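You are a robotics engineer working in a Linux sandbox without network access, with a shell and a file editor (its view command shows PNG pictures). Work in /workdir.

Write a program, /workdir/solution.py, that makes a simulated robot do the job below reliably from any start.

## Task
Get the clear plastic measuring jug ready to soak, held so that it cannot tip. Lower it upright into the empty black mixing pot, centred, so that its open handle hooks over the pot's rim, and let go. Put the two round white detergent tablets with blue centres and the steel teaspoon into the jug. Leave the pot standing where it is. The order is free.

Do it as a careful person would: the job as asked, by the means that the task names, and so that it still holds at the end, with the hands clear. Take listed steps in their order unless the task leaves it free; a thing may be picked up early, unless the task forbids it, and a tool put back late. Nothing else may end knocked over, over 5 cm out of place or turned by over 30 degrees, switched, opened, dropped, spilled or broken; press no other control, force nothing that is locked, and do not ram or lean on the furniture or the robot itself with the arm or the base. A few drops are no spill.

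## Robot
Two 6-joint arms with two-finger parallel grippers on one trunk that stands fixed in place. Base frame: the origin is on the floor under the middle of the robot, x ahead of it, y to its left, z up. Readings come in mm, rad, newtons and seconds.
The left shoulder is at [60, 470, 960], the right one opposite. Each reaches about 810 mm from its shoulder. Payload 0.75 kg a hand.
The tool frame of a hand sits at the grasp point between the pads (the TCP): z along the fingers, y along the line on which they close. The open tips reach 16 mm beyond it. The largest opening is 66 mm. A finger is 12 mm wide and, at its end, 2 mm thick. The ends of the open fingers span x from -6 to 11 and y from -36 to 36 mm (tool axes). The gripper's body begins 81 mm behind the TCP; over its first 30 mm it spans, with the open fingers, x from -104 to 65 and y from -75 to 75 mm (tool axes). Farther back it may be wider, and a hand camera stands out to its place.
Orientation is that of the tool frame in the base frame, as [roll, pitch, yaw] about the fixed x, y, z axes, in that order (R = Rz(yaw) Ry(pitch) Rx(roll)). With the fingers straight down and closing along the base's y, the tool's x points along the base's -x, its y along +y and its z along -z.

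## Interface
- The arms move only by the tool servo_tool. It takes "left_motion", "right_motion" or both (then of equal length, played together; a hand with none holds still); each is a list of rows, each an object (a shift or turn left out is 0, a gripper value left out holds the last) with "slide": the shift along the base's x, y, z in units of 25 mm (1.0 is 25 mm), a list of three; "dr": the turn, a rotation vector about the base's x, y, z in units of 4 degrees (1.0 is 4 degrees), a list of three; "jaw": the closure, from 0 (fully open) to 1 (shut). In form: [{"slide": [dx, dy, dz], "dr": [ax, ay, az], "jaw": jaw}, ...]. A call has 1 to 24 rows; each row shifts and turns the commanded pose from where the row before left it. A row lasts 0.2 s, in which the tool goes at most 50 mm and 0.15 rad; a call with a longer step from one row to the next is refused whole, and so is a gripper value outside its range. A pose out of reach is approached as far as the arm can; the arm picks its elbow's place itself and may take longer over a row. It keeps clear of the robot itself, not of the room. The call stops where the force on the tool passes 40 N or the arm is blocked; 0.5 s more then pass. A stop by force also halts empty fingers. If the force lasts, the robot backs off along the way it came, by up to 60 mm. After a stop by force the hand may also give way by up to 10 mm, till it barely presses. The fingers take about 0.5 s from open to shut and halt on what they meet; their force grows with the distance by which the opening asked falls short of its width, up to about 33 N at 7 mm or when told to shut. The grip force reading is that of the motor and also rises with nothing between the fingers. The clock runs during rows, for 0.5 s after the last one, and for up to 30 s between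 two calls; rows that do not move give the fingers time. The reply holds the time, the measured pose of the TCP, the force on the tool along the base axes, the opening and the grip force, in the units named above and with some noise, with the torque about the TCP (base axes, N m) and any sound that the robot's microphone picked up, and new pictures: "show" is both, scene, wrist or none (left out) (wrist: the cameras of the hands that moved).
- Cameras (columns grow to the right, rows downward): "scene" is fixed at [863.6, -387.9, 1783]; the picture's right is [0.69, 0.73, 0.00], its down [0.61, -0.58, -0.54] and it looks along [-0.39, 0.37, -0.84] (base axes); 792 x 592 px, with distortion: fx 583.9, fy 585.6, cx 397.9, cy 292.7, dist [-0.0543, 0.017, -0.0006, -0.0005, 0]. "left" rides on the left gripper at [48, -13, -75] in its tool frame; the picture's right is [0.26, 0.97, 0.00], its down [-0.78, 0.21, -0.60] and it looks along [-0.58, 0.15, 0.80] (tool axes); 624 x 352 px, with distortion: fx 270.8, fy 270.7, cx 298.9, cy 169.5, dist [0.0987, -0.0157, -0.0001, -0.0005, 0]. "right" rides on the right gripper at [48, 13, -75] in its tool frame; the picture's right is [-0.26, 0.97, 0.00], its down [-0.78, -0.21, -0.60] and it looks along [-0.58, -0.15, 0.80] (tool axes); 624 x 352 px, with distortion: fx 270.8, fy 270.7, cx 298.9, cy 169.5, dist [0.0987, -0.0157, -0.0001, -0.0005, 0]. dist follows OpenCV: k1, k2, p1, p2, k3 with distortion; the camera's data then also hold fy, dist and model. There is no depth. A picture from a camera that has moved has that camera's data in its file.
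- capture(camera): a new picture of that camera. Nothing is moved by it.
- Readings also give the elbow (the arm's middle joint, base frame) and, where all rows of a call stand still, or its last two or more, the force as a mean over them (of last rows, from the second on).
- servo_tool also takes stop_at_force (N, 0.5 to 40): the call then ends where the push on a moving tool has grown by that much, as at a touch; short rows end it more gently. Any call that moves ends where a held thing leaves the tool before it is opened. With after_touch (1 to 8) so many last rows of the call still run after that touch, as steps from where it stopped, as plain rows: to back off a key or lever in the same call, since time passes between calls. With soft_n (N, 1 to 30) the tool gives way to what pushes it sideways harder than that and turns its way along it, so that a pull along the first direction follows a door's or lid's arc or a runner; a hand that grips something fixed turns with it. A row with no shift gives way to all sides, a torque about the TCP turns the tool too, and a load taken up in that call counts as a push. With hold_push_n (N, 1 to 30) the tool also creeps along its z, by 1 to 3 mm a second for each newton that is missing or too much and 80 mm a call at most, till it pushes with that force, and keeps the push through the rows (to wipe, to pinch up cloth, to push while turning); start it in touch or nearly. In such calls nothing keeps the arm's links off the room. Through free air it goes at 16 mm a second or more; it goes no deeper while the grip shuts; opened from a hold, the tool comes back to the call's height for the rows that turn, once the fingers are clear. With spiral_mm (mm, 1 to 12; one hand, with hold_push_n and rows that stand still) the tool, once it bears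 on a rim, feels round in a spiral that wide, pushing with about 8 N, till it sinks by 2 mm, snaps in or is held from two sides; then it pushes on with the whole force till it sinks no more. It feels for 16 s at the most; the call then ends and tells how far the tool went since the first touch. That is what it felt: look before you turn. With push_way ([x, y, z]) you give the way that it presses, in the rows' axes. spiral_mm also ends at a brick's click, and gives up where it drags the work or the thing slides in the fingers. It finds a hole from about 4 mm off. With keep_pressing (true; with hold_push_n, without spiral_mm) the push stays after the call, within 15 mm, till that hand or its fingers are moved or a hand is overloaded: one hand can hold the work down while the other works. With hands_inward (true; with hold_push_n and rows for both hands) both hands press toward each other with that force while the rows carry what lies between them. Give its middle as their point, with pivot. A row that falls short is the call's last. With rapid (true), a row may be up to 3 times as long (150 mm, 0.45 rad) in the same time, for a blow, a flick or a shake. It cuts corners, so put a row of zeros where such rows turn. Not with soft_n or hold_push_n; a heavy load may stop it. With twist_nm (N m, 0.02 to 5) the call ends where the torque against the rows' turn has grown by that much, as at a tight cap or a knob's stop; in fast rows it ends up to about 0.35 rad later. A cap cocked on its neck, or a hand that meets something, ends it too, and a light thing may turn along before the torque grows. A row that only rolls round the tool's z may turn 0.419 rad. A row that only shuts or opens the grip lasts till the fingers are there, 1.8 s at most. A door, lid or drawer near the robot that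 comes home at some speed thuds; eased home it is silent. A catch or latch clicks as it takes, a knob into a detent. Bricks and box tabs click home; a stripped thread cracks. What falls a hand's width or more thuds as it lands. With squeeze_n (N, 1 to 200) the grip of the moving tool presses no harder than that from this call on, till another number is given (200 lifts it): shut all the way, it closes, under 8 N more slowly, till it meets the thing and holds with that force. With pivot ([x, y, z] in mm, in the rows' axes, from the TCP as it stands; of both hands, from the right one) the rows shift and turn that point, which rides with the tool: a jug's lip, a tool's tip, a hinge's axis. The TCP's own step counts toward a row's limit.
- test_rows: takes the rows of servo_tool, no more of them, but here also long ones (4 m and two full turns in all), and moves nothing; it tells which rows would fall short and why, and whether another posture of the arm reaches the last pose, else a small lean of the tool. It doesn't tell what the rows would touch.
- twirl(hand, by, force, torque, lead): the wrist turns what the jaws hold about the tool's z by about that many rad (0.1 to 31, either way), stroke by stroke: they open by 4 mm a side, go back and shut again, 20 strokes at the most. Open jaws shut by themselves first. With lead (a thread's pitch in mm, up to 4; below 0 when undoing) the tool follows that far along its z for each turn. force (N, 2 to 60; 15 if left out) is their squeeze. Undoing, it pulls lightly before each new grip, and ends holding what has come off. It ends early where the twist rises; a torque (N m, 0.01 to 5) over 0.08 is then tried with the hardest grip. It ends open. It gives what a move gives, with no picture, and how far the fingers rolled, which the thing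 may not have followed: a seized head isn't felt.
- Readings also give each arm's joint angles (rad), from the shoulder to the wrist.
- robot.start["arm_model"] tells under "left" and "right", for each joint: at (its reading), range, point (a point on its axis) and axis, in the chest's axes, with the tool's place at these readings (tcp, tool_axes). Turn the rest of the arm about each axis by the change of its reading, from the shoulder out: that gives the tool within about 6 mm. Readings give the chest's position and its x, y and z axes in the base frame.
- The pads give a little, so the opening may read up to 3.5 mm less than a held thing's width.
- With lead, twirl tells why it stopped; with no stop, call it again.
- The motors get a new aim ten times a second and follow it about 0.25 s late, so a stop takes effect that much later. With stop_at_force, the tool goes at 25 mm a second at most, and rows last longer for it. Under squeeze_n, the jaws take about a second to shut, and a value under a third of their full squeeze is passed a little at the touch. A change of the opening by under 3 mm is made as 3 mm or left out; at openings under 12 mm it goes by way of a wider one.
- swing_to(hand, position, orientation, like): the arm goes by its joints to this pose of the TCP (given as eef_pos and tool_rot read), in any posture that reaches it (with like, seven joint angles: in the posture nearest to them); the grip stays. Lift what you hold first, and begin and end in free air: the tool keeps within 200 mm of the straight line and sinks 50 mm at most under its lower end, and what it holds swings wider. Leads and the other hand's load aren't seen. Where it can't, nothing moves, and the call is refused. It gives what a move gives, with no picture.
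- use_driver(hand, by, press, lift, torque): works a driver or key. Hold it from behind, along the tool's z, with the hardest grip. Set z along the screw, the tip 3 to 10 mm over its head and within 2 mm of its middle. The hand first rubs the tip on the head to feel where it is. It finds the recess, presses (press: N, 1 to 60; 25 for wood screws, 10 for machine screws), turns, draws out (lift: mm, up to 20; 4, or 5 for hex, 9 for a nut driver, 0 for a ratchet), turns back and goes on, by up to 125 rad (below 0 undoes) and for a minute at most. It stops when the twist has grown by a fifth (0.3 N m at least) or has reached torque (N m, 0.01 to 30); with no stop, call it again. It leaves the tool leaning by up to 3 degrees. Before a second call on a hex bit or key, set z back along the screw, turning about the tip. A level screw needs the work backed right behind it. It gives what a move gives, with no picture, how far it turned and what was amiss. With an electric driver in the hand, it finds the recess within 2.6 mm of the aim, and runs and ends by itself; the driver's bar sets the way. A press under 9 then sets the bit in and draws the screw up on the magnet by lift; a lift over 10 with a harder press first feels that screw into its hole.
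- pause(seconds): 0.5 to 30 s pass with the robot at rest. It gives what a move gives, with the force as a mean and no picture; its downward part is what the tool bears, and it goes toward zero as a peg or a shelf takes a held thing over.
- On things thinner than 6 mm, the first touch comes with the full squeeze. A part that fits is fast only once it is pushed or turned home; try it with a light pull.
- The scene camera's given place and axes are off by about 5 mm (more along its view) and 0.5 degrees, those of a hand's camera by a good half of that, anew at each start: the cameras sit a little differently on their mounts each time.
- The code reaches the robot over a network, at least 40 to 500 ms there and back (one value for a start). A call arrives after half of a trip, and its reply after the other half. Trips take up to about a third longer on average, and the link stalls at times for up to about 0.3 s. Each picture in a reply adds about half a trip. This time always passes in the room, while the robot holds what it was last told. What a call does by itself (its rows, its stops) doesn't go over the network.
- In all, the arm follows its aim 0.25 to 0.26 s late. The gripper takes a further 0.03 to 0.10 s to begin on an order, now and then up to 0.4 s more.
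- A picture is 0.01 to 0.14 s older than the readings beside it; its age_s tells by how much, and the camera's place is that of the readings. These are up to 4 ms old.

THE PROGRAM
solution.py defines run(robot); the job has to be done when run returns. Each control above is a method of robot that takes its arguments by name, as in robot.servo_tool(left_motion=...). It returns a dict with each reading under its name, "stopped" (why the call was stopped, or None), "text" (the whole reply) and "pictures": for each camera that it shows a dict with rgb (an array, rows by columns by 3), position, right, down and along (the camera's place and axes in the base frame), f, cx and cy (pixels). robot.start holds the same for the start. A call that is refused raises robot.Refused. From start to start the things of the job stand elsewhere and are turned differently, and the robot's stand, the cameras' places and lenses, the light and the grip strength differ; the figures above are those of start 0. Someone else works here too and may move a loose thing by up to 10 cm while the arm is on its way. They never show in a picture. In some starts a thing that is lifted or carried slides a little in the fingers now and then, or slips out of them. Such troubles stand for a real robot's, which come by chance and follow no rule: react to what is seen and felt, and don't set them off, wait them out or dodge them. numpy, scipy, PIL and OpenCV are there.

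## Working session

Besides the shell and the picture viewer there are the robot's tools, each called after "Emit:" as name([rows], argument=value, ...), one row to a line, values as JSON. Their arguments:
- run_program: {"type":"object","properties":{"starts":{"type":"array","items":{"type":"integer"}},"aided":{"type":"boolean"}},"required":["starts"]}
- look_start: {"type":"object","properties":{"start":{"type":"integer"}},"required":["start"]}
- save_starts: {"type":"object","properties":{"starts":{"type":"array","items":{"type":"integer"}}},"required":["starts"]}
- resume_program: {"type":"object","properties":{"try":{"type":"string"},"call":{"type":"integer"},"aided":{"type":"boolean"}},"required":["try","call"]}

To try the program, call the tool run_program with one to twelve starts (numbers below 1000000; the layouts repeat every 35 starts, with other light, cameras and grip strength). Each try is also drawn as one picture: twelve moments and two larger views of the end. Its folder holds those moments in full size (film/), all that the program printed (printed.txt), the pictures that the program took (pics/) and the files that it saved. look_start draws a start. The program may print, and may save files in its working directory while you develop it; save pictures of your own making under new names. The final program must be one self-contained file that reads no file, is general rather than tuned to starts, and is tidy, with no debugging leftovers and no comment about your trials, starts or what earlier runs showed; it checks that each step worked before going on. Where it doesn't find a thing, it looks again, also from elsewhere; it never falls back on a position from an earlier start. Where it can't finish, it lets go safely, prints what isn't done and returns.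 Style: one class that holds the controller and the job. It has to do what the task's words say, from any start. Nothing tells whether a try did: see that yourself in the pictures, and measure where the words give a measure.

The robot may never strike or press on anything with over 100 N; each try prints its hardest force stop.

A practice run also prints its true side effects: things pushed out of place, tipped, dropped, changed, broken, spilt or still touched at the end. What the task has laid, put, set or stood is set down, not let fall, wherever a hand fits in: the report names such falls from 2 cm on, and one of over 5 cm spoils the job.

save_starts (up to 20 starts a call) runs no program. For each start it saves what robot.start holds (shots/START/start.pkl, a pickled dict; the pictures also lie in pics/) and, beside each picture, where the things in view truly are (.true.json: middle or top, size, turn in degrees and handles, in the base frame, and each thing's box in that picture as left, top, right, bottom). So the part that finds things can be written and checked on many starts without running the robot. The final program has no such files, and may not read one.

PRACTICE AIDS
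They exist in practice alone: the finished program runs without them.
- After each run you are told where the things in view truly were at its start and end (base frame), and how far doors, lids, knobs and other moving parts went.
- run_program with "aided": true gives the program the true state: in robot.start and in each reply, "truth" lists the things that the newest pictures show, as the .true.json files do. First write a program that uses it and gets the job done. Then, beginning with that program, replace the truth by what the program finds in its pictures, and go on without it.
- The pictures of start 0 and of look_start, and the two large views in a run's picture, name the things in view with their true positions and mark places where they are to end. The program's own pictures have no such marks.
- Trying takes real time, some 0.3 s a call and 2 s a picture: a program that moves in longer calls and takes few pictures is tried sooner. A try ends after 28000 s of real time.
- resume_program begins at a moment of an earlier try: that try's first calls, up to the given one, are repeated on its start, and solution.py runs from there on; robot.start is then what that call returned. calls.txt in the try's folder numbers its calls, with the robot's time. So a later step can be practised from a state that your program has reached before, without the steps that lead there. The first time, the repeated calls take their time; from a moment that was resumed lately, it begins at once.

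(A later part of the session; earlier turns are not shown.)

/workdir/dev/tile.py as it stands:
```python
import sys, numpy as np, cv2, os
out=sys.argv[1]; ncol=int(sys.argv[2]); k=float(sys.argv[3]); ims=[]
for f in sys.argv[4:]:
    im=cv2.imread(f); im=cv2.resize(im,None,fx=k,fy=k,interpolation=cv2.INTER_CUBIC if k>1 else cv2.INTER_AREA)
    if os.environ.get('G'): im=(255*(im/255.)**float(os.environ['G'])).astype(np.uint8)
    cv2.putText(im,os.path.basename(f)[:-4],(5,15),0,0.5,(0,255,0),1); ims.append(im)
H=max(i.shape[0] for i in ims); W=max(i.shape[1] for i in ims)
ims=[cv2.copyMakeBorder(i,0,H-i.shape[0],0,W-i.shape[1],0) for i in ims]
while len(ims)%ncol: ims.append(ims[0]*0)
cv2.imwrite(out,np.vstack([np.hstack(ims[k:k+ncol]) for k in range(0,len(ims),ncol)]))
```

```bash
cd /workdir; head -150 runs/012_start0/printed.txt | cut -c1-230
```

```text
   0.0 c0   track o52 d000 q=0.84 [256.3 137.8 1189.5 | 179.4 -0.3 -180.0] moved [-0.3  0.9 -2.1] [-0.  -0.   0.1]
   0.0 c0   track o52 d000 q=0.82 [299.4 -468.1 1162.1 | -179.9 -0.4 -180.0] moved [-1.2  2.3  3.9] [ 0.   0.  -0.1]
   0.0 c0   > survey {'pot': 1, 'jug': 1}
   0.0 c0     > travel left [300.1 470.1 1160.0 | 180.0 0.0 180.0]
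   4.2 c1       at [-3.1  2.7 10.7] [-1.1 -0.8 -0.1] lag [-19.8  -5.8  12.9  14.9 -11.7 -15.7] F [11.1 -1.3 11.7] w 65.9
   4.2 c1     > look
   4.2 c2          TRUTH jug [549. 142. 932.] yaw -129.0 {'tilt': 0}; pot [358.  16. 927.] yaw 127.0 {'tilt': 0}; tablet [643. -92. 868.] yaw 45.0 {'tilt': 0}; tablet [ 519. -119.  868.] yaw -168.0 {'tilt': 0}; teaspoon [ 635. -24
   4.2 c2     track o86 d002 q=0.40 [358.4 10.4 872.2 | 0.4 -0.4 -100.4] moved [ 1.  -5.6 -7.9] [-0.5 -0.3  1.6]
   4.2 c2     pot [358.2 19.9 859.1 | 0.0 0.0 -0.0]
   4.2 c2     jug [559.0 156.3 859.1 | 0.0 0.0 -130.9]
   4.2 c2     tablet [642.8 -89.4 859.9 | 0.0 0.0 0.0]
   4.2 c2     tablet [519.1 -115.2 860.2 | 0.0 0.0 0.0]
   4.2 c2     spoon [631.4 -241.9 859.5 | 0.0 0.0 148.5]
   4.2 c2     seat False
   4.2 c2   > seat_jug
   4.2 c2     > plan_carry  jug pot
   4.2 c2     > post_watcher right pot 
   4.2 c2       > set_fingers right 66
   8.5 c3         width 65.9 grip 0.1
   8.5 c3       > travel right [219.7 -136.6 1105.8 | -180.0 32.0 -121.3]
  12.1 c4         at [ 0.2 -0.3 -1.7] [-0.5 -0.  -0.1] lag [ -1.6 -12.4 -10.4   4.4   3.5  -3.3] F [2.8 3.5 8.6] w 65.9
  12.1 c4     > size_up left jug [14.8 -56.2 143.0 | -175.3 -35.9 15.2]
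  12.1 c4       > set_fingers left 66
  13.4 c5         width 65.9 grip 0.0
  13.4 c5       > go_and_look left  300 [506.9 181.9 1002.2 | -175.3 -35.9 -115.6] 
  13.4 c5         > travel left [507.2 169.8 1116.3 | -157.2 -33.8 -116.7]
  17.2 c6           at [-4.  -3.3 -8.7] [1.6 0.7 0.8] lag [-6.4 -1.8 -5.  -7.2 -1.5  3.4] F [-20.4   9.5  -9. ] w 65.9
  17.2 c6         > look left
  17.2 c7              TRUTH jug [549. 142. 932.] yaw -129.0 {'tilt': 0}; pot [358.  16. 927.] yaw 127.0 {'tilt': 0}; tablet [643. -92. 868.] yaw 45.0 {'tilt': 0}; tablet [ 519. -119.  868.] yaw -168.0 {'tilt': 0}; teaspoon [ 635.
  17.2 c7       track jug d007 q=0.78 [558.6 150.4 862.1 | 0.6 -0.0 -131.4] moved [-0.4 -5.9  2.9] [-0.4 -0.4 -0.6]
  17.2 c7     > plan_carry  jug pot
  17.2 c7     > close_in left jug [14.8 -56.2 143.0 | -175.3 -35.9 15.2] 75 30
  17.2 c7       > travel left [519.0 220.1 1064.8 | -174.6 -36.1 -116.6]
  20.2 c8         at [-3.1 -2.2 -3.1] [0.3 0.2 0.3] lag [ -1.5   8.1 -28.3 -11.4  11.2   3.9] F [-27.3   7.  -10.7] w 65.9
  20.2 c8       > look left
  20.2 c9            TRUTH jug [549. 142. 932.] yaw -129.0 {'tilt': 0}; pot [358.  16. 927.] yaw 127.0 {'tilt': 0}; tablet [643. -92. 868.] yaw 45.0 {'tilt': 0}; tablet [ 519. -119.  868.] yaw -168.0 {'tilt': 0}; teaspoon [ 635. -
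  20.2 c9       track jug d009 q=0.80 [556.0 148.7 866.8 | 1.5 -1.2 -130.9] moved [-2.7 -1.7  4.8] [-1.5  0.2  0.5]
  20.2 c9       > glide left [508.3 196.7 1032.4 | -173.9 -37.5 -116.5]
  24.5 c11        at [-0.6 -0.9 -1.5] [-0.4  0.1  0.2] lag [ -1.3  -1.1 -25.8  -9.8  13.3   7.4] F [26.9 -8.6  5.2] w 65.9
  24.5 c11      > look left
  24.5 c12           TRUTH jug [549. 142. 932.] yaw -129.0 {'tilt': 0}; pot [358.  16. 927.] yaw 127.0 {'tilt': 0}; tablet [643. -92. 868.] yaw 45.0 {'tilt': 0}; tablet [ 519. -119.  868.] yaw -168.0 {'tilt': 0}; teaspoon [ 635. -
  24.5 c12      track jug d012 q=0.82 [557.1 148.8 866.6 | 1.6 -1.3 -131.8] moved [ 1.1  0.1 -0.3] [-0.2 -0.1 -0.9]
  24.5 c12      > set_fingers left 40.0
  27.1 c13        width 40.0 grip 0.1
  27.1 c13    > glide left [504.5 180.4 1008.2 | -173.7 -37.6 -117.5] 6
  30.4 c15      at [-0.9  1.   0.9] [-0.1 -0.  -0.3] lag [ -4.    8.9 -34.9  -7.9  14.6  -0.6] F [-22.8   7.6  -6.1] w 40.0
  30.4 c15    > grip left jug [14.6 -57.5 143.9 | -175.2 -36.0 14.9]
  30.4 c15      > set_fingers left 0 200
  32.0 c16        width 3.8 grip 33.4
  39.4 c18    > lower_jug left right pot
  39.4 c18      > jug_from_pot  [2.7 -1.3 156.5 | 0.4 -0.5 -131.4] 15
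  39.4 c18        > look 
  39.4 c19             TRUTH jug [ 349.    4. 1084.] yaw -132.0 {'tilt': 0}; pot [358.  16. 927.] yaw 127.0 {'tilt': 0}; tablet [643. -92. 868.] yaw 45.0 {'tilt': 0}; tablet [ 519. -119.  868.] yaw -168.0 {'tilt': 0}; teaspoon [ 6
  39.4 c19        track pot d019 q=0.60 [357.3 20.8 856.9 | -0.0 0.0 -0.0] moved [-0.9  1.  -2.2] [-0.  0.  0.]
  39.4 c19        track o138 d019 q=0.69 [361.2 18.8 1012.8 | 0.3 0.7 -133.5] moved [ 1.2 -0.7 -0.7] [ 1.  -0.8 -2.1]
  39.4 c19        > look right
  39.4 c20             TRUTH jug [ 348.    4. 1084.] yaw -132.0 {'tilt': 0}; pot [358.  16. 927.] yaw 127.0 {'tilt': 0}; tablet [643. -92. 868.] yaw 45.0 {'tilt': 0}; tablet [ 519. -119.  868.] yaw -168.0 {'tilt': 0}; teaspoon [ 6
  39.4 c20        track pot d020 q=0.77 [366.2 19.2 861.6 | -1.1 -2.1 0.0] moved [ 8.  -0.6  2.5] [-1.1 -2.1 -0. ]
  39.4 c20        track o138 d020 q=0.50 [362.6 22.8 1013.6 | 2.9 4.2 -131.6] moved [-0.5  1.9 -4.5] [ 3.1 -2.8 -0.2]
  39.4 c20        => jug in pot [2.3 1.3 151.9 | 0.5 2.0 -133.7]
  39.4 c20      > glide left [307.5 45.9 1170.4 | -176.3 -38.4 -115.9] 7
  50.5 c27        at [-0.6 -0.2 -1. ] [-0.4  0.1  0.2] lag [  5.2 -16.2  -0.9 -23.   -0.2  20.6] F [ 17.5 -19.5  12.3] w 3.8
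  50.5 c27      > jug_from_pot  [-3.5 -4.0 161.2 | 0.2 -0.4 -133.6] 4
  50.5 c27        > look 
  50.5 c28             TRUTH jug [ 345.    1. 1094.] yaw -132.0 {'tilt': 2}; pot [358.  16. 927.] yaw 127.0 {'tilt': 0}; tablet [643. -92. 868.] yaw 45.0 {'tilt': 0}; tablet [ 519. -119.  868.] yaw -168.0 {'tilt': 0}; teaspoon [ 6
  50.5 c28        track pot d028 q=0.65 [357.3 20.9 857.1 | -0.0 0.0 -0.0] moved [-0.   0.1  0.2] [-0.  0. -0.]
  50.5 c28        track o138 d028 q=0.70 [353.6 16.0 1018.8 | -0.2 -1.4 -133.7] moved [-0.2 -0.9  0.5] [-0.4  1.  -0.2]
  50.5 c28        > look right
  50.5 c29             TRUTH jug [ 345.    1. 1094.] yaw -132.0 {'tilt': 2}; pot [358.  16. 927.] yaw 127.0 {'tilt': 0}; tablet [643. -92. 868.] yaw 45.0 {'tilt': 0}; tablet [ 519. -119.  868.] yaw -168.0 {'tilt': 0}; teaspoon [ 6
  50.5 c29        track pot d029 q=0.76 [366.3 19.1 861.7 | -1.2 -2.2 1.7] moved [ 0.1 -0.2  0.1] [-0.  -0.1 -0. ]
  50.5 c29        track o138 d029 q=0.44 [355.1 17.0 1022.5 | 2.2 0.4 -131.4] moved [-1.5 -1.2 -0.3] [0.4 0.3 0.5]
  50.5 c29        => jug in pot [-2.8 -5.9 163.2 | -0.3 -1.5 -133.6]
  50.5 c29      > glide left [303.8 46.4 1149.6 | -175.2 -37.4 -116.4] 7
  55.2 c30        at [-0.5  0.9  0.9] [-0.  -0.1 -0.1] lag [  4.8 -13.9  -1.9 -22.9  -1.2  20. ] F [ 17.3 -17.4  10.2] w 3.8
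  55.2 c30      > jug_from_pot  [-3.1 -2.1 145.0 | 0.1 0.0 -133.7] 4
  55.2 c30        > look 
  55.2 c31             TRUTH jug [ 344.    3. 1074.] yaw -132.0 {'tilt': 1}; pot [358.  16. 927.] yaw 127.0 {'tilt': 0}; tablet [643. -92. 868.] yaw 45.0 {'tilt': 0}; tablet [ 519. -119.  868.] yaw -168.0 {'tilt': 0}; teaspoon [ 6
  55.2 c31        track pot d031 q=0.61 [357.2 20.9 856.9 | -0.0 0.0 -0.0] moved [-0.   0.  -0.1] [-0.  0.  0.]
  55.2 c31        track o138 d031 q=0.69 [354.5 19.2 1001.7 | -0.1 0.1 -133.5] moved [ 0.3  0.4 -0.2] [0.1 0.  0.1]
  55.2 c31        > look right
  55.2 c32             TRUTH jug [ 343.    4. 1074.] yaw -132.0 {'tilt': 1}; pot [358.  16. 927.] yaw 127.0 {'tilt': 0}; tablet [643. -92. 868.] yaw 45.0 {'tilt': 0}; tablet [ 519. -119.  868.] yaw -168.0 {'tilt': 0}; teaspoon [ 6
  55.2 c32        track pot d032 q=0.77 [366.3 19.1 861.7 | -1.2 -2.2 1.7] moved [-0.  0. -0.] [-0.  0.  0.]
  55.2 c32        track o138 d032 q=0.49 [353.6 18.1 1009.5 | 2.4 0.5 -131.6] moved [-4.1 -1.7  3. ] [-0.1  0.1  0.3]
  55.2 c32        => jug in pot [-3.5 0.2 144.2 | -0.4 0.6 -133.8]
  55.2 c32      > glide left [304.4 46.0 1114.0 | -174.9 -38.1 -116.6] 7
  61.5 c34        at [ 0.3  0.7 -0.5] [-0.2  0.1  0.1] lag [  6.2 -10.8  -5.7 -24.1  -1.9  25.4] F [ 12.5 -14.8   7.2] w 3.8
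  61.5 c34      > jug_from_pot  [-2.6 -2.4 107.5 | 0.0 -0.2 -133.7] 4
  61.5 c34        > look 
  61.5 c35             TRUTH jug [ 344.    2. 1038.] yaw -132.0 {'tilt': 1}; pot [358.  16. 927.] yaw 127.0 {'tilt': 0}; tablet [643. -92. 868.] yaw 45.0 {'tilt': 0}; tablet [ 519. -119.  868.] yaw -168.0 {'tilt': 0}; teaspoon [ 6
  61.5 c35        track pot d035 q=0.61 [357.1 21.1 856.8 | -0.0 0.0 -0.0] moved [-0.1  0.2 -0.2] [-0.  0.  0.]
  61.5 c35        track o100 d035 q=0.72 [354.3 18.8 964.5 | -0.1 -0.2 -133.7] moved [-0.3  0.1  0.3] [0.1 0.1 0. ]
  61.5 c35        > look right
  61.5 c36             TRUTH jug [ 344.    3. 1038.] yaw -132.0 {'tilt': 1}; pot [358.  16. 927.] yaw 127.0 {'tilt': 0}; tablet [643. -92. 868.] yaw 45.0 {'tilt': 0}; tablet [ 519. -119.  868.] yaw -168.0 {'tilt': 0}; teaspoon [ 6
  61.5 c36        track pot d036 q=0.77 [366.3 19.3 861.6 | -1.2 -2.1 1.9] moved [ 0.1  0.2 -0.1] [0. 0. 0.]
  61.5 c36        track o100 d036 q=0.52 [358.6 19.6 966.7 | 2.1 1.2 -131.6] moved [-1.1  0.7 -2.2] [ 0.8 -0.3  0.2]
  61.5 c36        => jug in pot [-3.3 -1.1 105.5 | -0.0 0.4 -133.5]
  61.5 c36      > glide left [305.9 45.7 1076.0 | -175.0 -38.7 -116.4] 7
  66.8 c37        at [ 0.3 -0.7  0.7] [-0.1 -0.4 -0. ] lag [  7.6 -10.4  -4.5 -26.8   0.6  25.2] F [ 10.  -10.6   5. ] w 3.8
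  66.8 c37      > jug_from_pot  [-1.6 -3.8 69.0 | 0.3 0.2 -133.5] 4
  66.8 c37        > look 
  66.8 c38             TRUTH jug [ 346.    1. 1001.] yaw -132.0 {'tilt': 1}; pot [358.  16. 927.] yaw 127.0 {'tilt': 0}; tablet [643. -92. 868.] yaw 45.0 {'tilt': 0}; tablet [ 519. -119.  868.] yaw -168.0 {'tilt': 0}; teaspoon [ 6
  66.8 c38        track pot d038 q=0.64 [357.1 21.1 856.7 | -0.0 0.1 -0.0] moved [-0.  -0.1 -0. ] [-0.  0. -0.]
  66.8 c38        track o94 d038 q=0.71 [355.5 18.0 926.5 | 0.3 -0.1 -134.1] moved [-0.1  0.7  0.7] [-0.2  0.2 -0.6]
  66.8 c38        > look right
  66.8 c39             TRUTH jug [ 346.    1. 1001.] yaw -132.0 {'tilt': 1}; pot [358.  16. 927.] yaw 127.0 {'tilt': 0}; tablet [643. -92. 868.] yaw 45.0 {'tilt': 0}; tablet [ 519. -119.  868.] yaw -168.0 {'tilt': 0}; teaspoon [ 6
  66.8 c39        track pot d039 q=0.77 [366.3 19.2 861.5 | -1.2 -2.1 2.0] moved [-0.  -0.  -0.1] [0. 0. 0.]
  66.8 c39        track o94 d039 q=0.52 [360.4 14.6 931.8 | 3.0 0.3 -131.8] moved [-1.9 -2.2  1.4] [-0.5  0.1 -0.4]
  66.8 c39        => jug in pot [-1.4 -3.9 69.7 | 0.6 -0.3 -134.3]
  66.8 c39      > glide left [305.4 44.5 1042.5 | -175.2 -38.1 -116.3] 7
  74.0 c42        at [ 0.3  0.8 -0.3] [ 0.3  0.1 -0.1] lag [  3.5   2.3 -17.6 -23.    1.2  22.5] F [-11.8  14.1  -7. ] w 3.8
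  74.0 c42      > jug_from_pot  [-2.8 -1.6 34.5 | -0.2 0.1 -134.4] 4
  74.0 c42        > look 
  74.0 c43             TRUTH jug [345.   3. 965.] yaw -133.0 {'tilt': 1}; pot [358.  16. 927.] yaw 127.0 {'tilt': 0}; tablet [643. -92. 868.] yaw 45.0 {'tilt': 0}; tablet [ 519. -119.  868.] yaw -168.0 {'tilt': 0}; teaspoon [ 635.
  74.0 c43        track pot d043 q=0.64 [357.1 21.2 856.8 | -0.0 0.1 -0.0] moved [-0.1  0.2  0. ] [-0.  0.  0.]
  74.0 c43        track o88 d043 q=0.67 [354.5 19.0 890.5 | -0.1 0.1 -135.1] moved [ 0.2 -0.7 -0.7] [-0.1 -0.1 -0.7]
  74.0 c43        > look right
  74.0 c44             TRUTH jug [345.   3. 966.] yaw -133.0 {'tilt': 1}; pot [358.  16. 927.] yaw 127.0 {'tilt': 0}; tablet [643. -92. 868.] yaw 45.0 {'tilt': 0}; tablet [ 519. -119.  868.] yaw -168.0 {'tilt': 0}; teaspoon [ 635.
  74.0 c44        track pot d044 q=0.77 [366.4 19.4 861.4 | -1.3 -2.1 2.3] moved [ 0.1  0.1 -0.1] [-0.  0. -0.]
  74.0 c44        track o88 d044 q=0.56 [360.1 15.6 898.6 | 2.0 0.6 -132.6] moved [-2.2 -2.8  2.8] [ 0.1  0.2 -0.4]
  74.0 c44        => jug in pot [-2.1 -2.5 36.0 | -0.4 0.2 -135.6]
  74.0 c44      > glide left [304.5 46.0 1034.9 | -175.0 -38.2 -116.6] 4
  80.5 c47        at [-0.7 -0.1 -0.3] [ 0.   0.4 -0. ] lag [  6.9  -5.5 -15.5 -24.6   1.9  28.8] F [  9.  -11.8  -3.9] w 3.8
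  80.5 c47      > feel_down left [304.5 46.0 1026.9 | -175.0 -38.2 -116.6] 1
  87.2 c53        at [ 1.3 -1.1  1.7] [-0.9 -0.6  0.1] lag [  6.9  -5.5 -15.5 -24.6   1.9  28.8] F [ 6.3 -5.9  8.7] w 3.8
  87.2 c53    > let_go left
  87.2 c53      > set_fingers left 18.8
  88.6 c54        width 18.9 grip 0.1
  88.6 c54    > glide left [315.5 79.5 1068.2 | -174.3 -38.5 -117.0] 8
  91.4 c55      at [-0.1 -0.7  4. ] [-0.6 -0.3 -0.1] lag [  6.6  -2.6 -12.5 -20.8   1.9  25.7] F [-0.1 -2.1 -8.7] w 18.9
  91.4 c55  > survey {'pot': 1, 'jug': 1}
  91.4 c55    > travel left [300.1 470.1 1160.0 | 180.0 0.0 180.0]
  95.3 c56      at [-1.5 -0.6  7.8] [-2.1 -0.5 -1.2] lag [-13.3  -2.    5.9   6.8 -12.    0.1] F [12.2 -2.1  8.2] w 18.9
  95.3 c56    > travel right [300.1 -469.9 1160.0 | 180.0 0.0 180.0]
  98.8 c57      at [-2.9  1.2  6.7] [ 0.2 -1.   0.5] lag [-2.9 -3.4 -1.4  1.7 -1.9  0.4] F [ 0.7  0.7 -9.9] w 65.9
  98.8 c57    > look
  98.8 c58         TRUTH jug [347.   1. 954.] yaw -133.0 {'tilt': 2}; pot [359.  16. 927.] yaw 125.0 {'tilt': 0}; tablet [643. -92. 868.] yaw 45.0 {'tilt': 0}; tablet [ 519. -119.  868.] yaw -168.0 {'tilt': 0}; teaspoon [ 635. -24
  98.8 c58    track o86 d058 q=0.72 [357.1 15.2 881.1 | 1.3 -0.4 -133.9] moved [-0.3 -2.4  0.7] [-1.2 -0.7 -1.8]
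  98.8 c58    pot [360.0 20.5 859.4 | 0.0 0.0 -0.0]
  98.8 c58    jug [357.1 15.2 881.1 | 1.3 -0.4 -133.9]
  98.8 c58    tablet [642.8 -89.4 859.9 | 0.0 0.0 0.0]
  98.8 c58    tablet [518.8 -115.0 859.7 | 0.0 0.0 0.0]
  98.8 c58    spoon [631.4 -241.9 859.8 | 0.0 0.0 148.5]
  98.8 c58    seat [-2.9 -5.3 21.7 | 1.3 -0.4 -133.9]
  98.8 c58  > pick_up tablet
  98.8 c58    > plan_loading  tablet
  98.8 c58    > size_up right tablet [-5.7 -4.8 20.5 | -180.0 39.0 -140.0]
  98.8 c58      > set_fingers right 66
 103.1 c59        width 65.9 grip 0.1
 103.1 c59      > go_and_look right  220 [637.0 -94.2 880.4 | 180.0 39.0 -140.0] 
 103.1 c59        > travel right [561.1 -147.2 958.0 | 167.4 20.6 -149.1]
```

View /workdir/runs/012_start0/film.png

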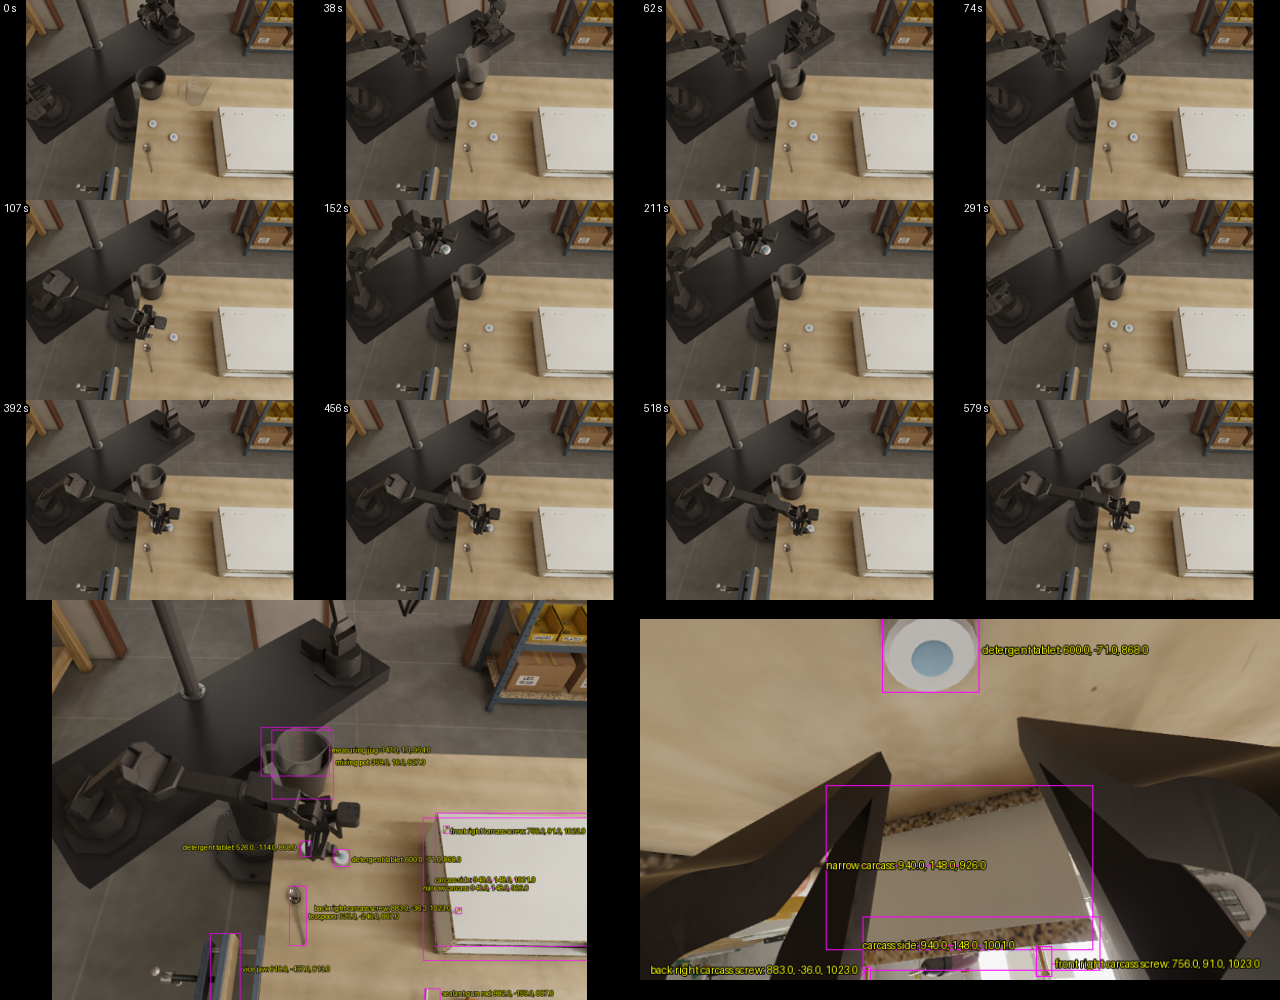

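```bash
cd /workdir; sed -n 150,260p runs/012_start0/printed.txt | grep -v TRUTH | cut -c1-200; grep -n "track o176\|Trouble" runs/012_start0/printed.txt | cut -c1-160; ls runs/012_start0/*.jpg | tr '\n' ' '
```

```text
 103.1 c59        > travel right [561.1 -147.2 958.0 | 167.4 20.6 -149.1]
 107.3 c60          at [ -1.5  -1.4 -11.5] [-0.2  0.8 -0.5] lag [ -2.   -6.6 -20.9  -1.   12.4  -0.7] F [-19.2 -12.4  -2.2] w 65.9
 107.3 c60        > look right
 107.3 c61      track tablet d061 q=0.80 [641.3 -92.6 858.6 | -0.5 -1.3 0.0] moved [-1.5 -3.2 -1.2] [-0.5 -1.3  0. ]
 107.3 c61    > plan_loading  tablet
 107.3 c61    > close_in right tablet [-5.2 -4.3 20.9 | 180.0 36.0 -140.0] 60 26
 107.3 c61      > travel right [607.6 -119.0 927.5 | -178.5 36.7 -139.1]
 111.0 c62        at [ 0.  -2.8 -4.5] [-0.4  0.3  0. ] lag [  0.6  -8.2 -26.8  -1.2  14.5   3.3] F [6.3 1.3 6.5] w 65.9
 111.0 c62      > look right
 111.0 c63      track tablet d063 q=0.31 [644.4 -89.9 861.1 | -0.6 -1.7 0.0] moved [3.1 2.7 2.5] [-0.1 -0.4 -0. ]
Trouble: the tablet is not where it was
 111.0 c63  > make_safe
 111.0 c63    > rise right 70
 114.5 c64  > survey {'pot': 1, 'jug': 1}
 114.5 c64    > travel right [300.1 -469.9 1160.0 | 180.0 0.0 180.0]
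 118.8 c65      at [-2.8 -3.  12.3] [-0.2 -1.9 -0.6] lag [ 5.6 -7.  -9.4  0.   7.6  5.5] F [11.3  1.   9.6] w 65.9
 118.8 c65    > look
 118.8 c66    track o86 d066 q=0.73 [356.9 15.3 881.0 | 1.3 -0.5 -133.8] moved [-0.4 -2.3  0.8] [-1.2 -0.6 -1.8]
 118.8 c66    pot [360.0 20.6 859.2 | 0.0 0.0 -0.0]
 118.8 c66    jug [356.9 15.3 881.0 | 1.3 -0.5 -133.8]
 118.8 c66    tablet [518.8 -115.0 859.7 | 0.0 0.0 0.0]
 118.8 c66    tablet [592.5 -72.4 859.8 | 0.0 0.0 0.0]
 118.8 c66    spoon [631.3 -241.9 859.6 | 0.0 0.0 148.5]
 118.8 c66    seat [-3.1 -5.3 21.8 | 1.3 -0.5 -133.8]
 118.8 c66  > pick_up tablet
 118.8 c66    > plan_loading  tablet
 118.8 c66    > size_up right tablet [0.6 0.5 22.3 | -180.0 9.0 -140.0]
 118.8 c66      > set_fingers right 66
 123.8 c67        width 65.9 grip 0.1
 123.8 c67      > go_and_look right  220 [519.4 -114.5 882.0 | -180.0 9.0 -140.0] 
 123.8 c67        > travel right [466.8 -152.9 985.9 | -180.0 0.0 -127.3]
 127.7 c68          at [-1.3  3.3 -4.2] [-0.1  0.5  0.1] lag [  2.3 -15.6  -4.5  -3.2   5.4   2.9] F [-19.  -16.2  -5. ] w 65.9
 127.7 c68        > look right
 127.7 c69      track tablet d069 q=0.84 [521.1 -120.6 861.3 | -0.3 -0.8 0.0] moved [ 2.3 -5.6  1.6] [-0.3 -0.8  0. ]
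 127.7 c69    > plan_loading  tablet
 127.7 c69    > close_in right tablet [1.2 1.0 22.3 | -180.0 6.0 -140.0] 60 26
 127.7 c69      > travel right [516.4 -123.2 943.2 | -179.3 6.4 -139.9]
 131.3 c70        at [-1.7 -0.2 -3. ] [-0.4 -0.  -0.1] lag [ -0.2 -12.7 -16.7   1.   11.9  -0.7] F [-22.5 -16.   -4.2] w 65.9
 131.3 c70      > look right
 131.3 c71      track tablet d071 q=0.83 [519.7 -118.4 860.9 | -0.5 -1.2 0.0] moved [-1.4  2.2 -0.4] [-0.3 -0.4  0. ]
 131.3 c71      > glide right [517.8 -118.7 909.0 | -178.8 6.6 -139.9]
 134.3 c72        at [-0.5 -0.8  0.3] [-0.3  0.1 -0.1] lag [ -0.4 -12.4 -16.3   2.7   8.1  -2.3] F [5.3 4.4 6.5] w 65.9
 134.3 c72      > look right
 134.3 c73      track tablet d073 q=0.83 [518.7 -117.2 860.3 | -0.7 -1.3 0.0] moved [-0.9  1.2 -0.6] [-0.1 -0.2 -0. ]
 134.3 c73      > set_fingers right 64.0
 136.7 c74        width 65.9 grip 0.1
 136.7 c74    > glide right [519.5 -115.9 882.5 | -178.6 6.6 -139.8] 6
 139.0 c75      at [ 0.2 -0.5  0.7] [ 0.1 -0.  -0.1] lag [  0.6 -10.4 -18.5   1.6   9.7  -1.9] F [5.1 3.9 5.9] w 65.9
 139.0 c75    > grip right tablet [1.2 1.0 22.3 | -180.0 6.0 -140.0]
 139.0 c75      > set_fingers right 0 18
 141.7 c76        width 38.1 grip 15.8
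 141.7 c76    > rise right 35
 143.7 c77  > put_in_jug right
 143.7 c77    > go_and_look right  260 [362.8 21.3 1081.5 | -180.0 24.0 -136.5]  
 143.7 c77      > travel right [331.8 -57.6 1168.6 | 158.9 11.7 -153.3]
 148.6 c78        at [-0.3 -0.1  5.3] [-0.2 -0.3  0.2] lag [ -4.1 -26.5   5.    7.1  -8.5  -8.4] F [17.3 21.4 17.7] w 38.1
 148.6 c78      > look right
 148.6 c79    track o176 d079 q=0.38 [368.2 21.3 852.7 | 1.1 -0.5 -0.0] moved [ 8.3  0.8 -6.6] [ 1.1 -0.5 -0. ]
Trouble: the pot is not where it was
 148.6 c79  > make_safe
 148.6 c79    > put_back right
 148.6 c79      > rise right 40.0
 151.8 c80      > travel right [518.5 -116.3 903.7 | -178.6 6.4 -140.0]
 156.5 c81        at [-0.8 -6.7 -2.8] [0.2 0.3 0.2] lag [  1.6 -13.6 -15.3  -0.1   9.8   1.7] F [6.3 3.5 6.3] w 38.1
 156.5 c81      > glide right [518.5 -116.3 890.7 | -178.6 6.4 -140.0] 8
 158.5 c82        at [-1.4  0.3  0.1] [ 0.2 -0.   0.2] lag [  0.8  -8.9 -24.   -1.7  15.1   3.3] F [-15.8 -13.6  -1.3] w 38.1
 158.5 c82      > feel_down right [518.5 -116.3 878.7 | -178.6 6.4 -140.0] 3
 168.6 c91        at [ 0.5  1.3 -0.4] [ 0.3 -0.4 -0.1] lag [  0.8  -8.9 -24.   -1.7  15.1   3.3] F [ 0.5  1.  11.2] w 38.1
 168.6 c91    > let_go right
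 168.6 c91      > set_fingers right 47.1
 170.1 c92        width 47.0 grip 0.2
 170.1 c92    > rise right 70
 172.5 c93  > survey {'pot': 1, 'jug': 1}
 172.5 c93    > travel right [300.1 -469.9 1160.0 | 180.0 0.0 180.0]
 176.8 c94      at [-4.6  0.8  9.8] [-0.1 -1.2 -0.2] lag [-2.4 -8.  -1.7 -1.6  0.3 -1.9] F [10.7  1.   9.4] w 47.0
 176.8 c94    > look
 176.8 c95    track o86 d095 q=0.73 [356.9 15.3 881.0 | 1.3 -0.5 -133.9] moved [-0.4 -2.3  0.6] [-1.2 -0.6 -1.9]
 176.8 c95    pot [360.0 20.6 859.4 | 0.0 0.0 -0.0]
 176.8 c95    jug [356.9 15.3 881.0 | 1.3 -0.5 -133.9]
 176.8 c95    tablet [519.9 -113.8 860.0 | 0.0 0.0 0.0]
 176.8 c95    tablet [592.5 -72.4 859.8 | 0.0 0.0 0.0]
 176.8 c95    spoon [631.5 -242.0 859.7 | 0.0 0.0 148.5]
 176.8 c95    seat [-3.1 -5.3 21.6 | 1.3 -0.5 -133.9]
 176.8 c95  > pick_up tablet
 176.8 c95    > plan_loading  tablet
 176.8 c95    > size_up right tablet [0.6 0.5 22.3 | -180.0 9.0 -140.0]
 176.8 c95      > set_fingers right 66
 182.3 c96        width 65.9 grip 0.0
 182.3 c96      > go_and_look right  220 [520.5 -113.3 882.3 | -180.0 9.0 -140.0] 
 182.3 c96        > travel right [467.9 -151.7 986.3 | -180.0 0.0 -127.2]
 186.2 c97          at [ 0.5 -2.3 -4.8] [-0.   0.4 -0.2] lag [  1.6  -8.4 -12.1  -4.5   6.8  -0.2] F [-17.9 -15.2  -5.2] w 65.9
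 186.2 c97        > look right
 186.2 c98      track tablet d098 q=0.84 [522.1 -119.6 860.9 | -0.2 -0.7 0.0] moved [ 2.2 -5.7  0.9] [-0.2 -0.7  0. ]
 186.2 c98    > plan_loading  tablet
 186.2 c98    > close_in right tablet [1.2 1.0 22.3 | -180.0 6.0 -140.0] 60 26
 186.2 c98      > travel right [517.6 -122.2 942.8 | -179.4 6.4 -139.9]
 189.8 c99        at [ 0.3  0.2 -5.6] [-0.4  0.1 -0.1] lag [  0.3 -14.3 -14.1  -0.6  10.8  -2.3] F [-23.1 -17.5  -4.9] w 65.9
 189.8 c99      > look right
 189.8 c100     track tablet d100 q=0.83 [520.4 -117.2 860.4 | -0.5 -1.1 0.0] moved [-1.6  2.4 -0.5] [-0.3 -0.4  0. ]
 189.8 c100     > glide right [518.7 -117.4 908.5 | -178.9 6.5 -139.9]
 193.9 c102       at [-0.9 -0.4 -0.3] [-0.2  0.1  0.2] lag [  0.6  -8.9 -26.7   3.1  13.4  -2.2] F [-8.1 -6.5  0.8] w 65.9
162:Trouble: the tablet is not where it was
214: 148.6 c79    track o176 d079 q=0.38 [368.2 21.3 852.7 | 1.1 -0.5 -0.0] moved [ 8.3  0.8 -6.6] [ 1.1 -0.5 -0. ]
215:Trouble: the pot is not where it was
278: 207.8 c109   track o176 d109 q=0.38 [369.0 21.7 852.3 | 1.2 -0.7 -0.0] moved [ 9.   1.2 -7.1] [ 1.2 -0.7 -0. ]
279:Trouble: the pot is not where it was
342: 262.0 c135   track o176 d135 q=0.38 [366.8 20.2 852.6 | 0.6 -0.2 -0.0] moved [ 6.8 -0.4 -6.7] [ 0.6 -0.2 -0. ]
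343:Trouble: the pot is not where it was
406: 325.0 c168   track o176 d168 q=0.39 [367.5 21.8 851.9 | 1.3 0.0 -0.0] moved [ 7.5  1.3 -7.4] [ 1.3  0.  -0. ]
407:Trouble: the pot is not where it was
470: 381.9 c196   track o176 d196 q=0.38 [369.7 21.7 852.2 | 1.3 -0.7 -0.0] moved [ 9.7  1.1 -7.2] [ 1.3 -0.7 -0. ]
471:Trouble: the pot is not where it was
534: 440.4 c225   track o176 d225 q=0.37 [368.6 22.1 852.3 | 1.4 -0.2 -0.0] moved [ 8.6  1.5 -7.3] [ 1.4 -0.2 -0. ]
535:Trouble: the pot is not where it was
598: 496.6 c251   track o176 d251 q=0.39 [367.2 21.6 851.2 | 1.0 0.1 0.0] moved [ 7.2  1.  -8. ] [1.  0.1 0. ]
599:Trouble: the pot is not where it was
662: 555.3 c279   track o176 d279 q=0.42 [367.8 22.2 851.1 | 1.4 0.1 0.0] moved [ 7.8  1.6 -8.1] [ 1.4  0.1 -0. ]
663:Trouble: the pot is not where it was
runs/012_start0/d000.jpg runs/012_start0/d002.jpg runs/012_start0/d007.jpg runs/012_start0/d009.jpg runs/012_start0/d012.jpg runs/012_start0/d019.jpg runs/012_start0/d020.jpg runs/012_start0/d028.jpg runs/012_start0/d029.jpg runs/012_start0/d031.jpg runs/012_start0/d032.jpg runs/012_start0/d035.jpg runs/012_start0/d036.jpg runs/012_start0/d038.jpg runs/012_start0/d039.jpg runs/012_start0/d043.jpg runs/012_start0/d044.jpg runs/012_start0/d058.jpg runs/012_start0/d061.jpg runs/012_start0/d063.jpg runs/012_start0/d066.jpg runs/012_start0/d069.jpg runs/012_start0/d071.jpg runs/012_start0/d073.jpg runs/012_start0/d079.jpg runs/012_start0/d095.jpg runs/012_start0/d098.jpg runs/012_start0/d100.jpg runs/012_start0/d103.jpg runs/012_start0/d109.jpg runs/012_start0/d121.jpg runs/012_start0/d124.jpg runs/012_start0/d126.jpg runs/012_start0/d129.jpg runs/012_start0/d135.jpg runs/012_start0/d151.jpg runs/012_start0/d154.jpg runs/012_start0/d156.jpg runs/012_start0/d162.jpg runs/012_start0/d168.jpg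 runs/012_start0/d183.jpg runs/012_start0/d186.jpg runs/012_start0/d188.jpg runs/012_start0/d190.jpg runs/012_start0/d196.jpg runs/012_start0/d211.jpg runs/012_start0/d214.jpg runs/012_start0/d216.jpg runs/012_start0/d219.jpg runs/012_start0/d225.jpg runs/012_start0/d238.jpg runs/012_start0/d241.jpg runs/012_start0/d243.jpg runs/012_start0/d245.jpg runs/012_start0/d251.jpg runs/012_start0/d266.jpg runs/012_start0/d269.jpg runs/012_start0/d271.jpg runs/012_start0/d273.jpg runs/012_start0/d279.jpg 
```

```bash
cd /workdir/runs/012_start0; python3 ../../dev/tile.py ../../dev/m1.png 2 0.7 d009.jpg d020.jpg d039.jpg d063.jpg d073.jpg d079.jpg
```

```text
(no output)
```

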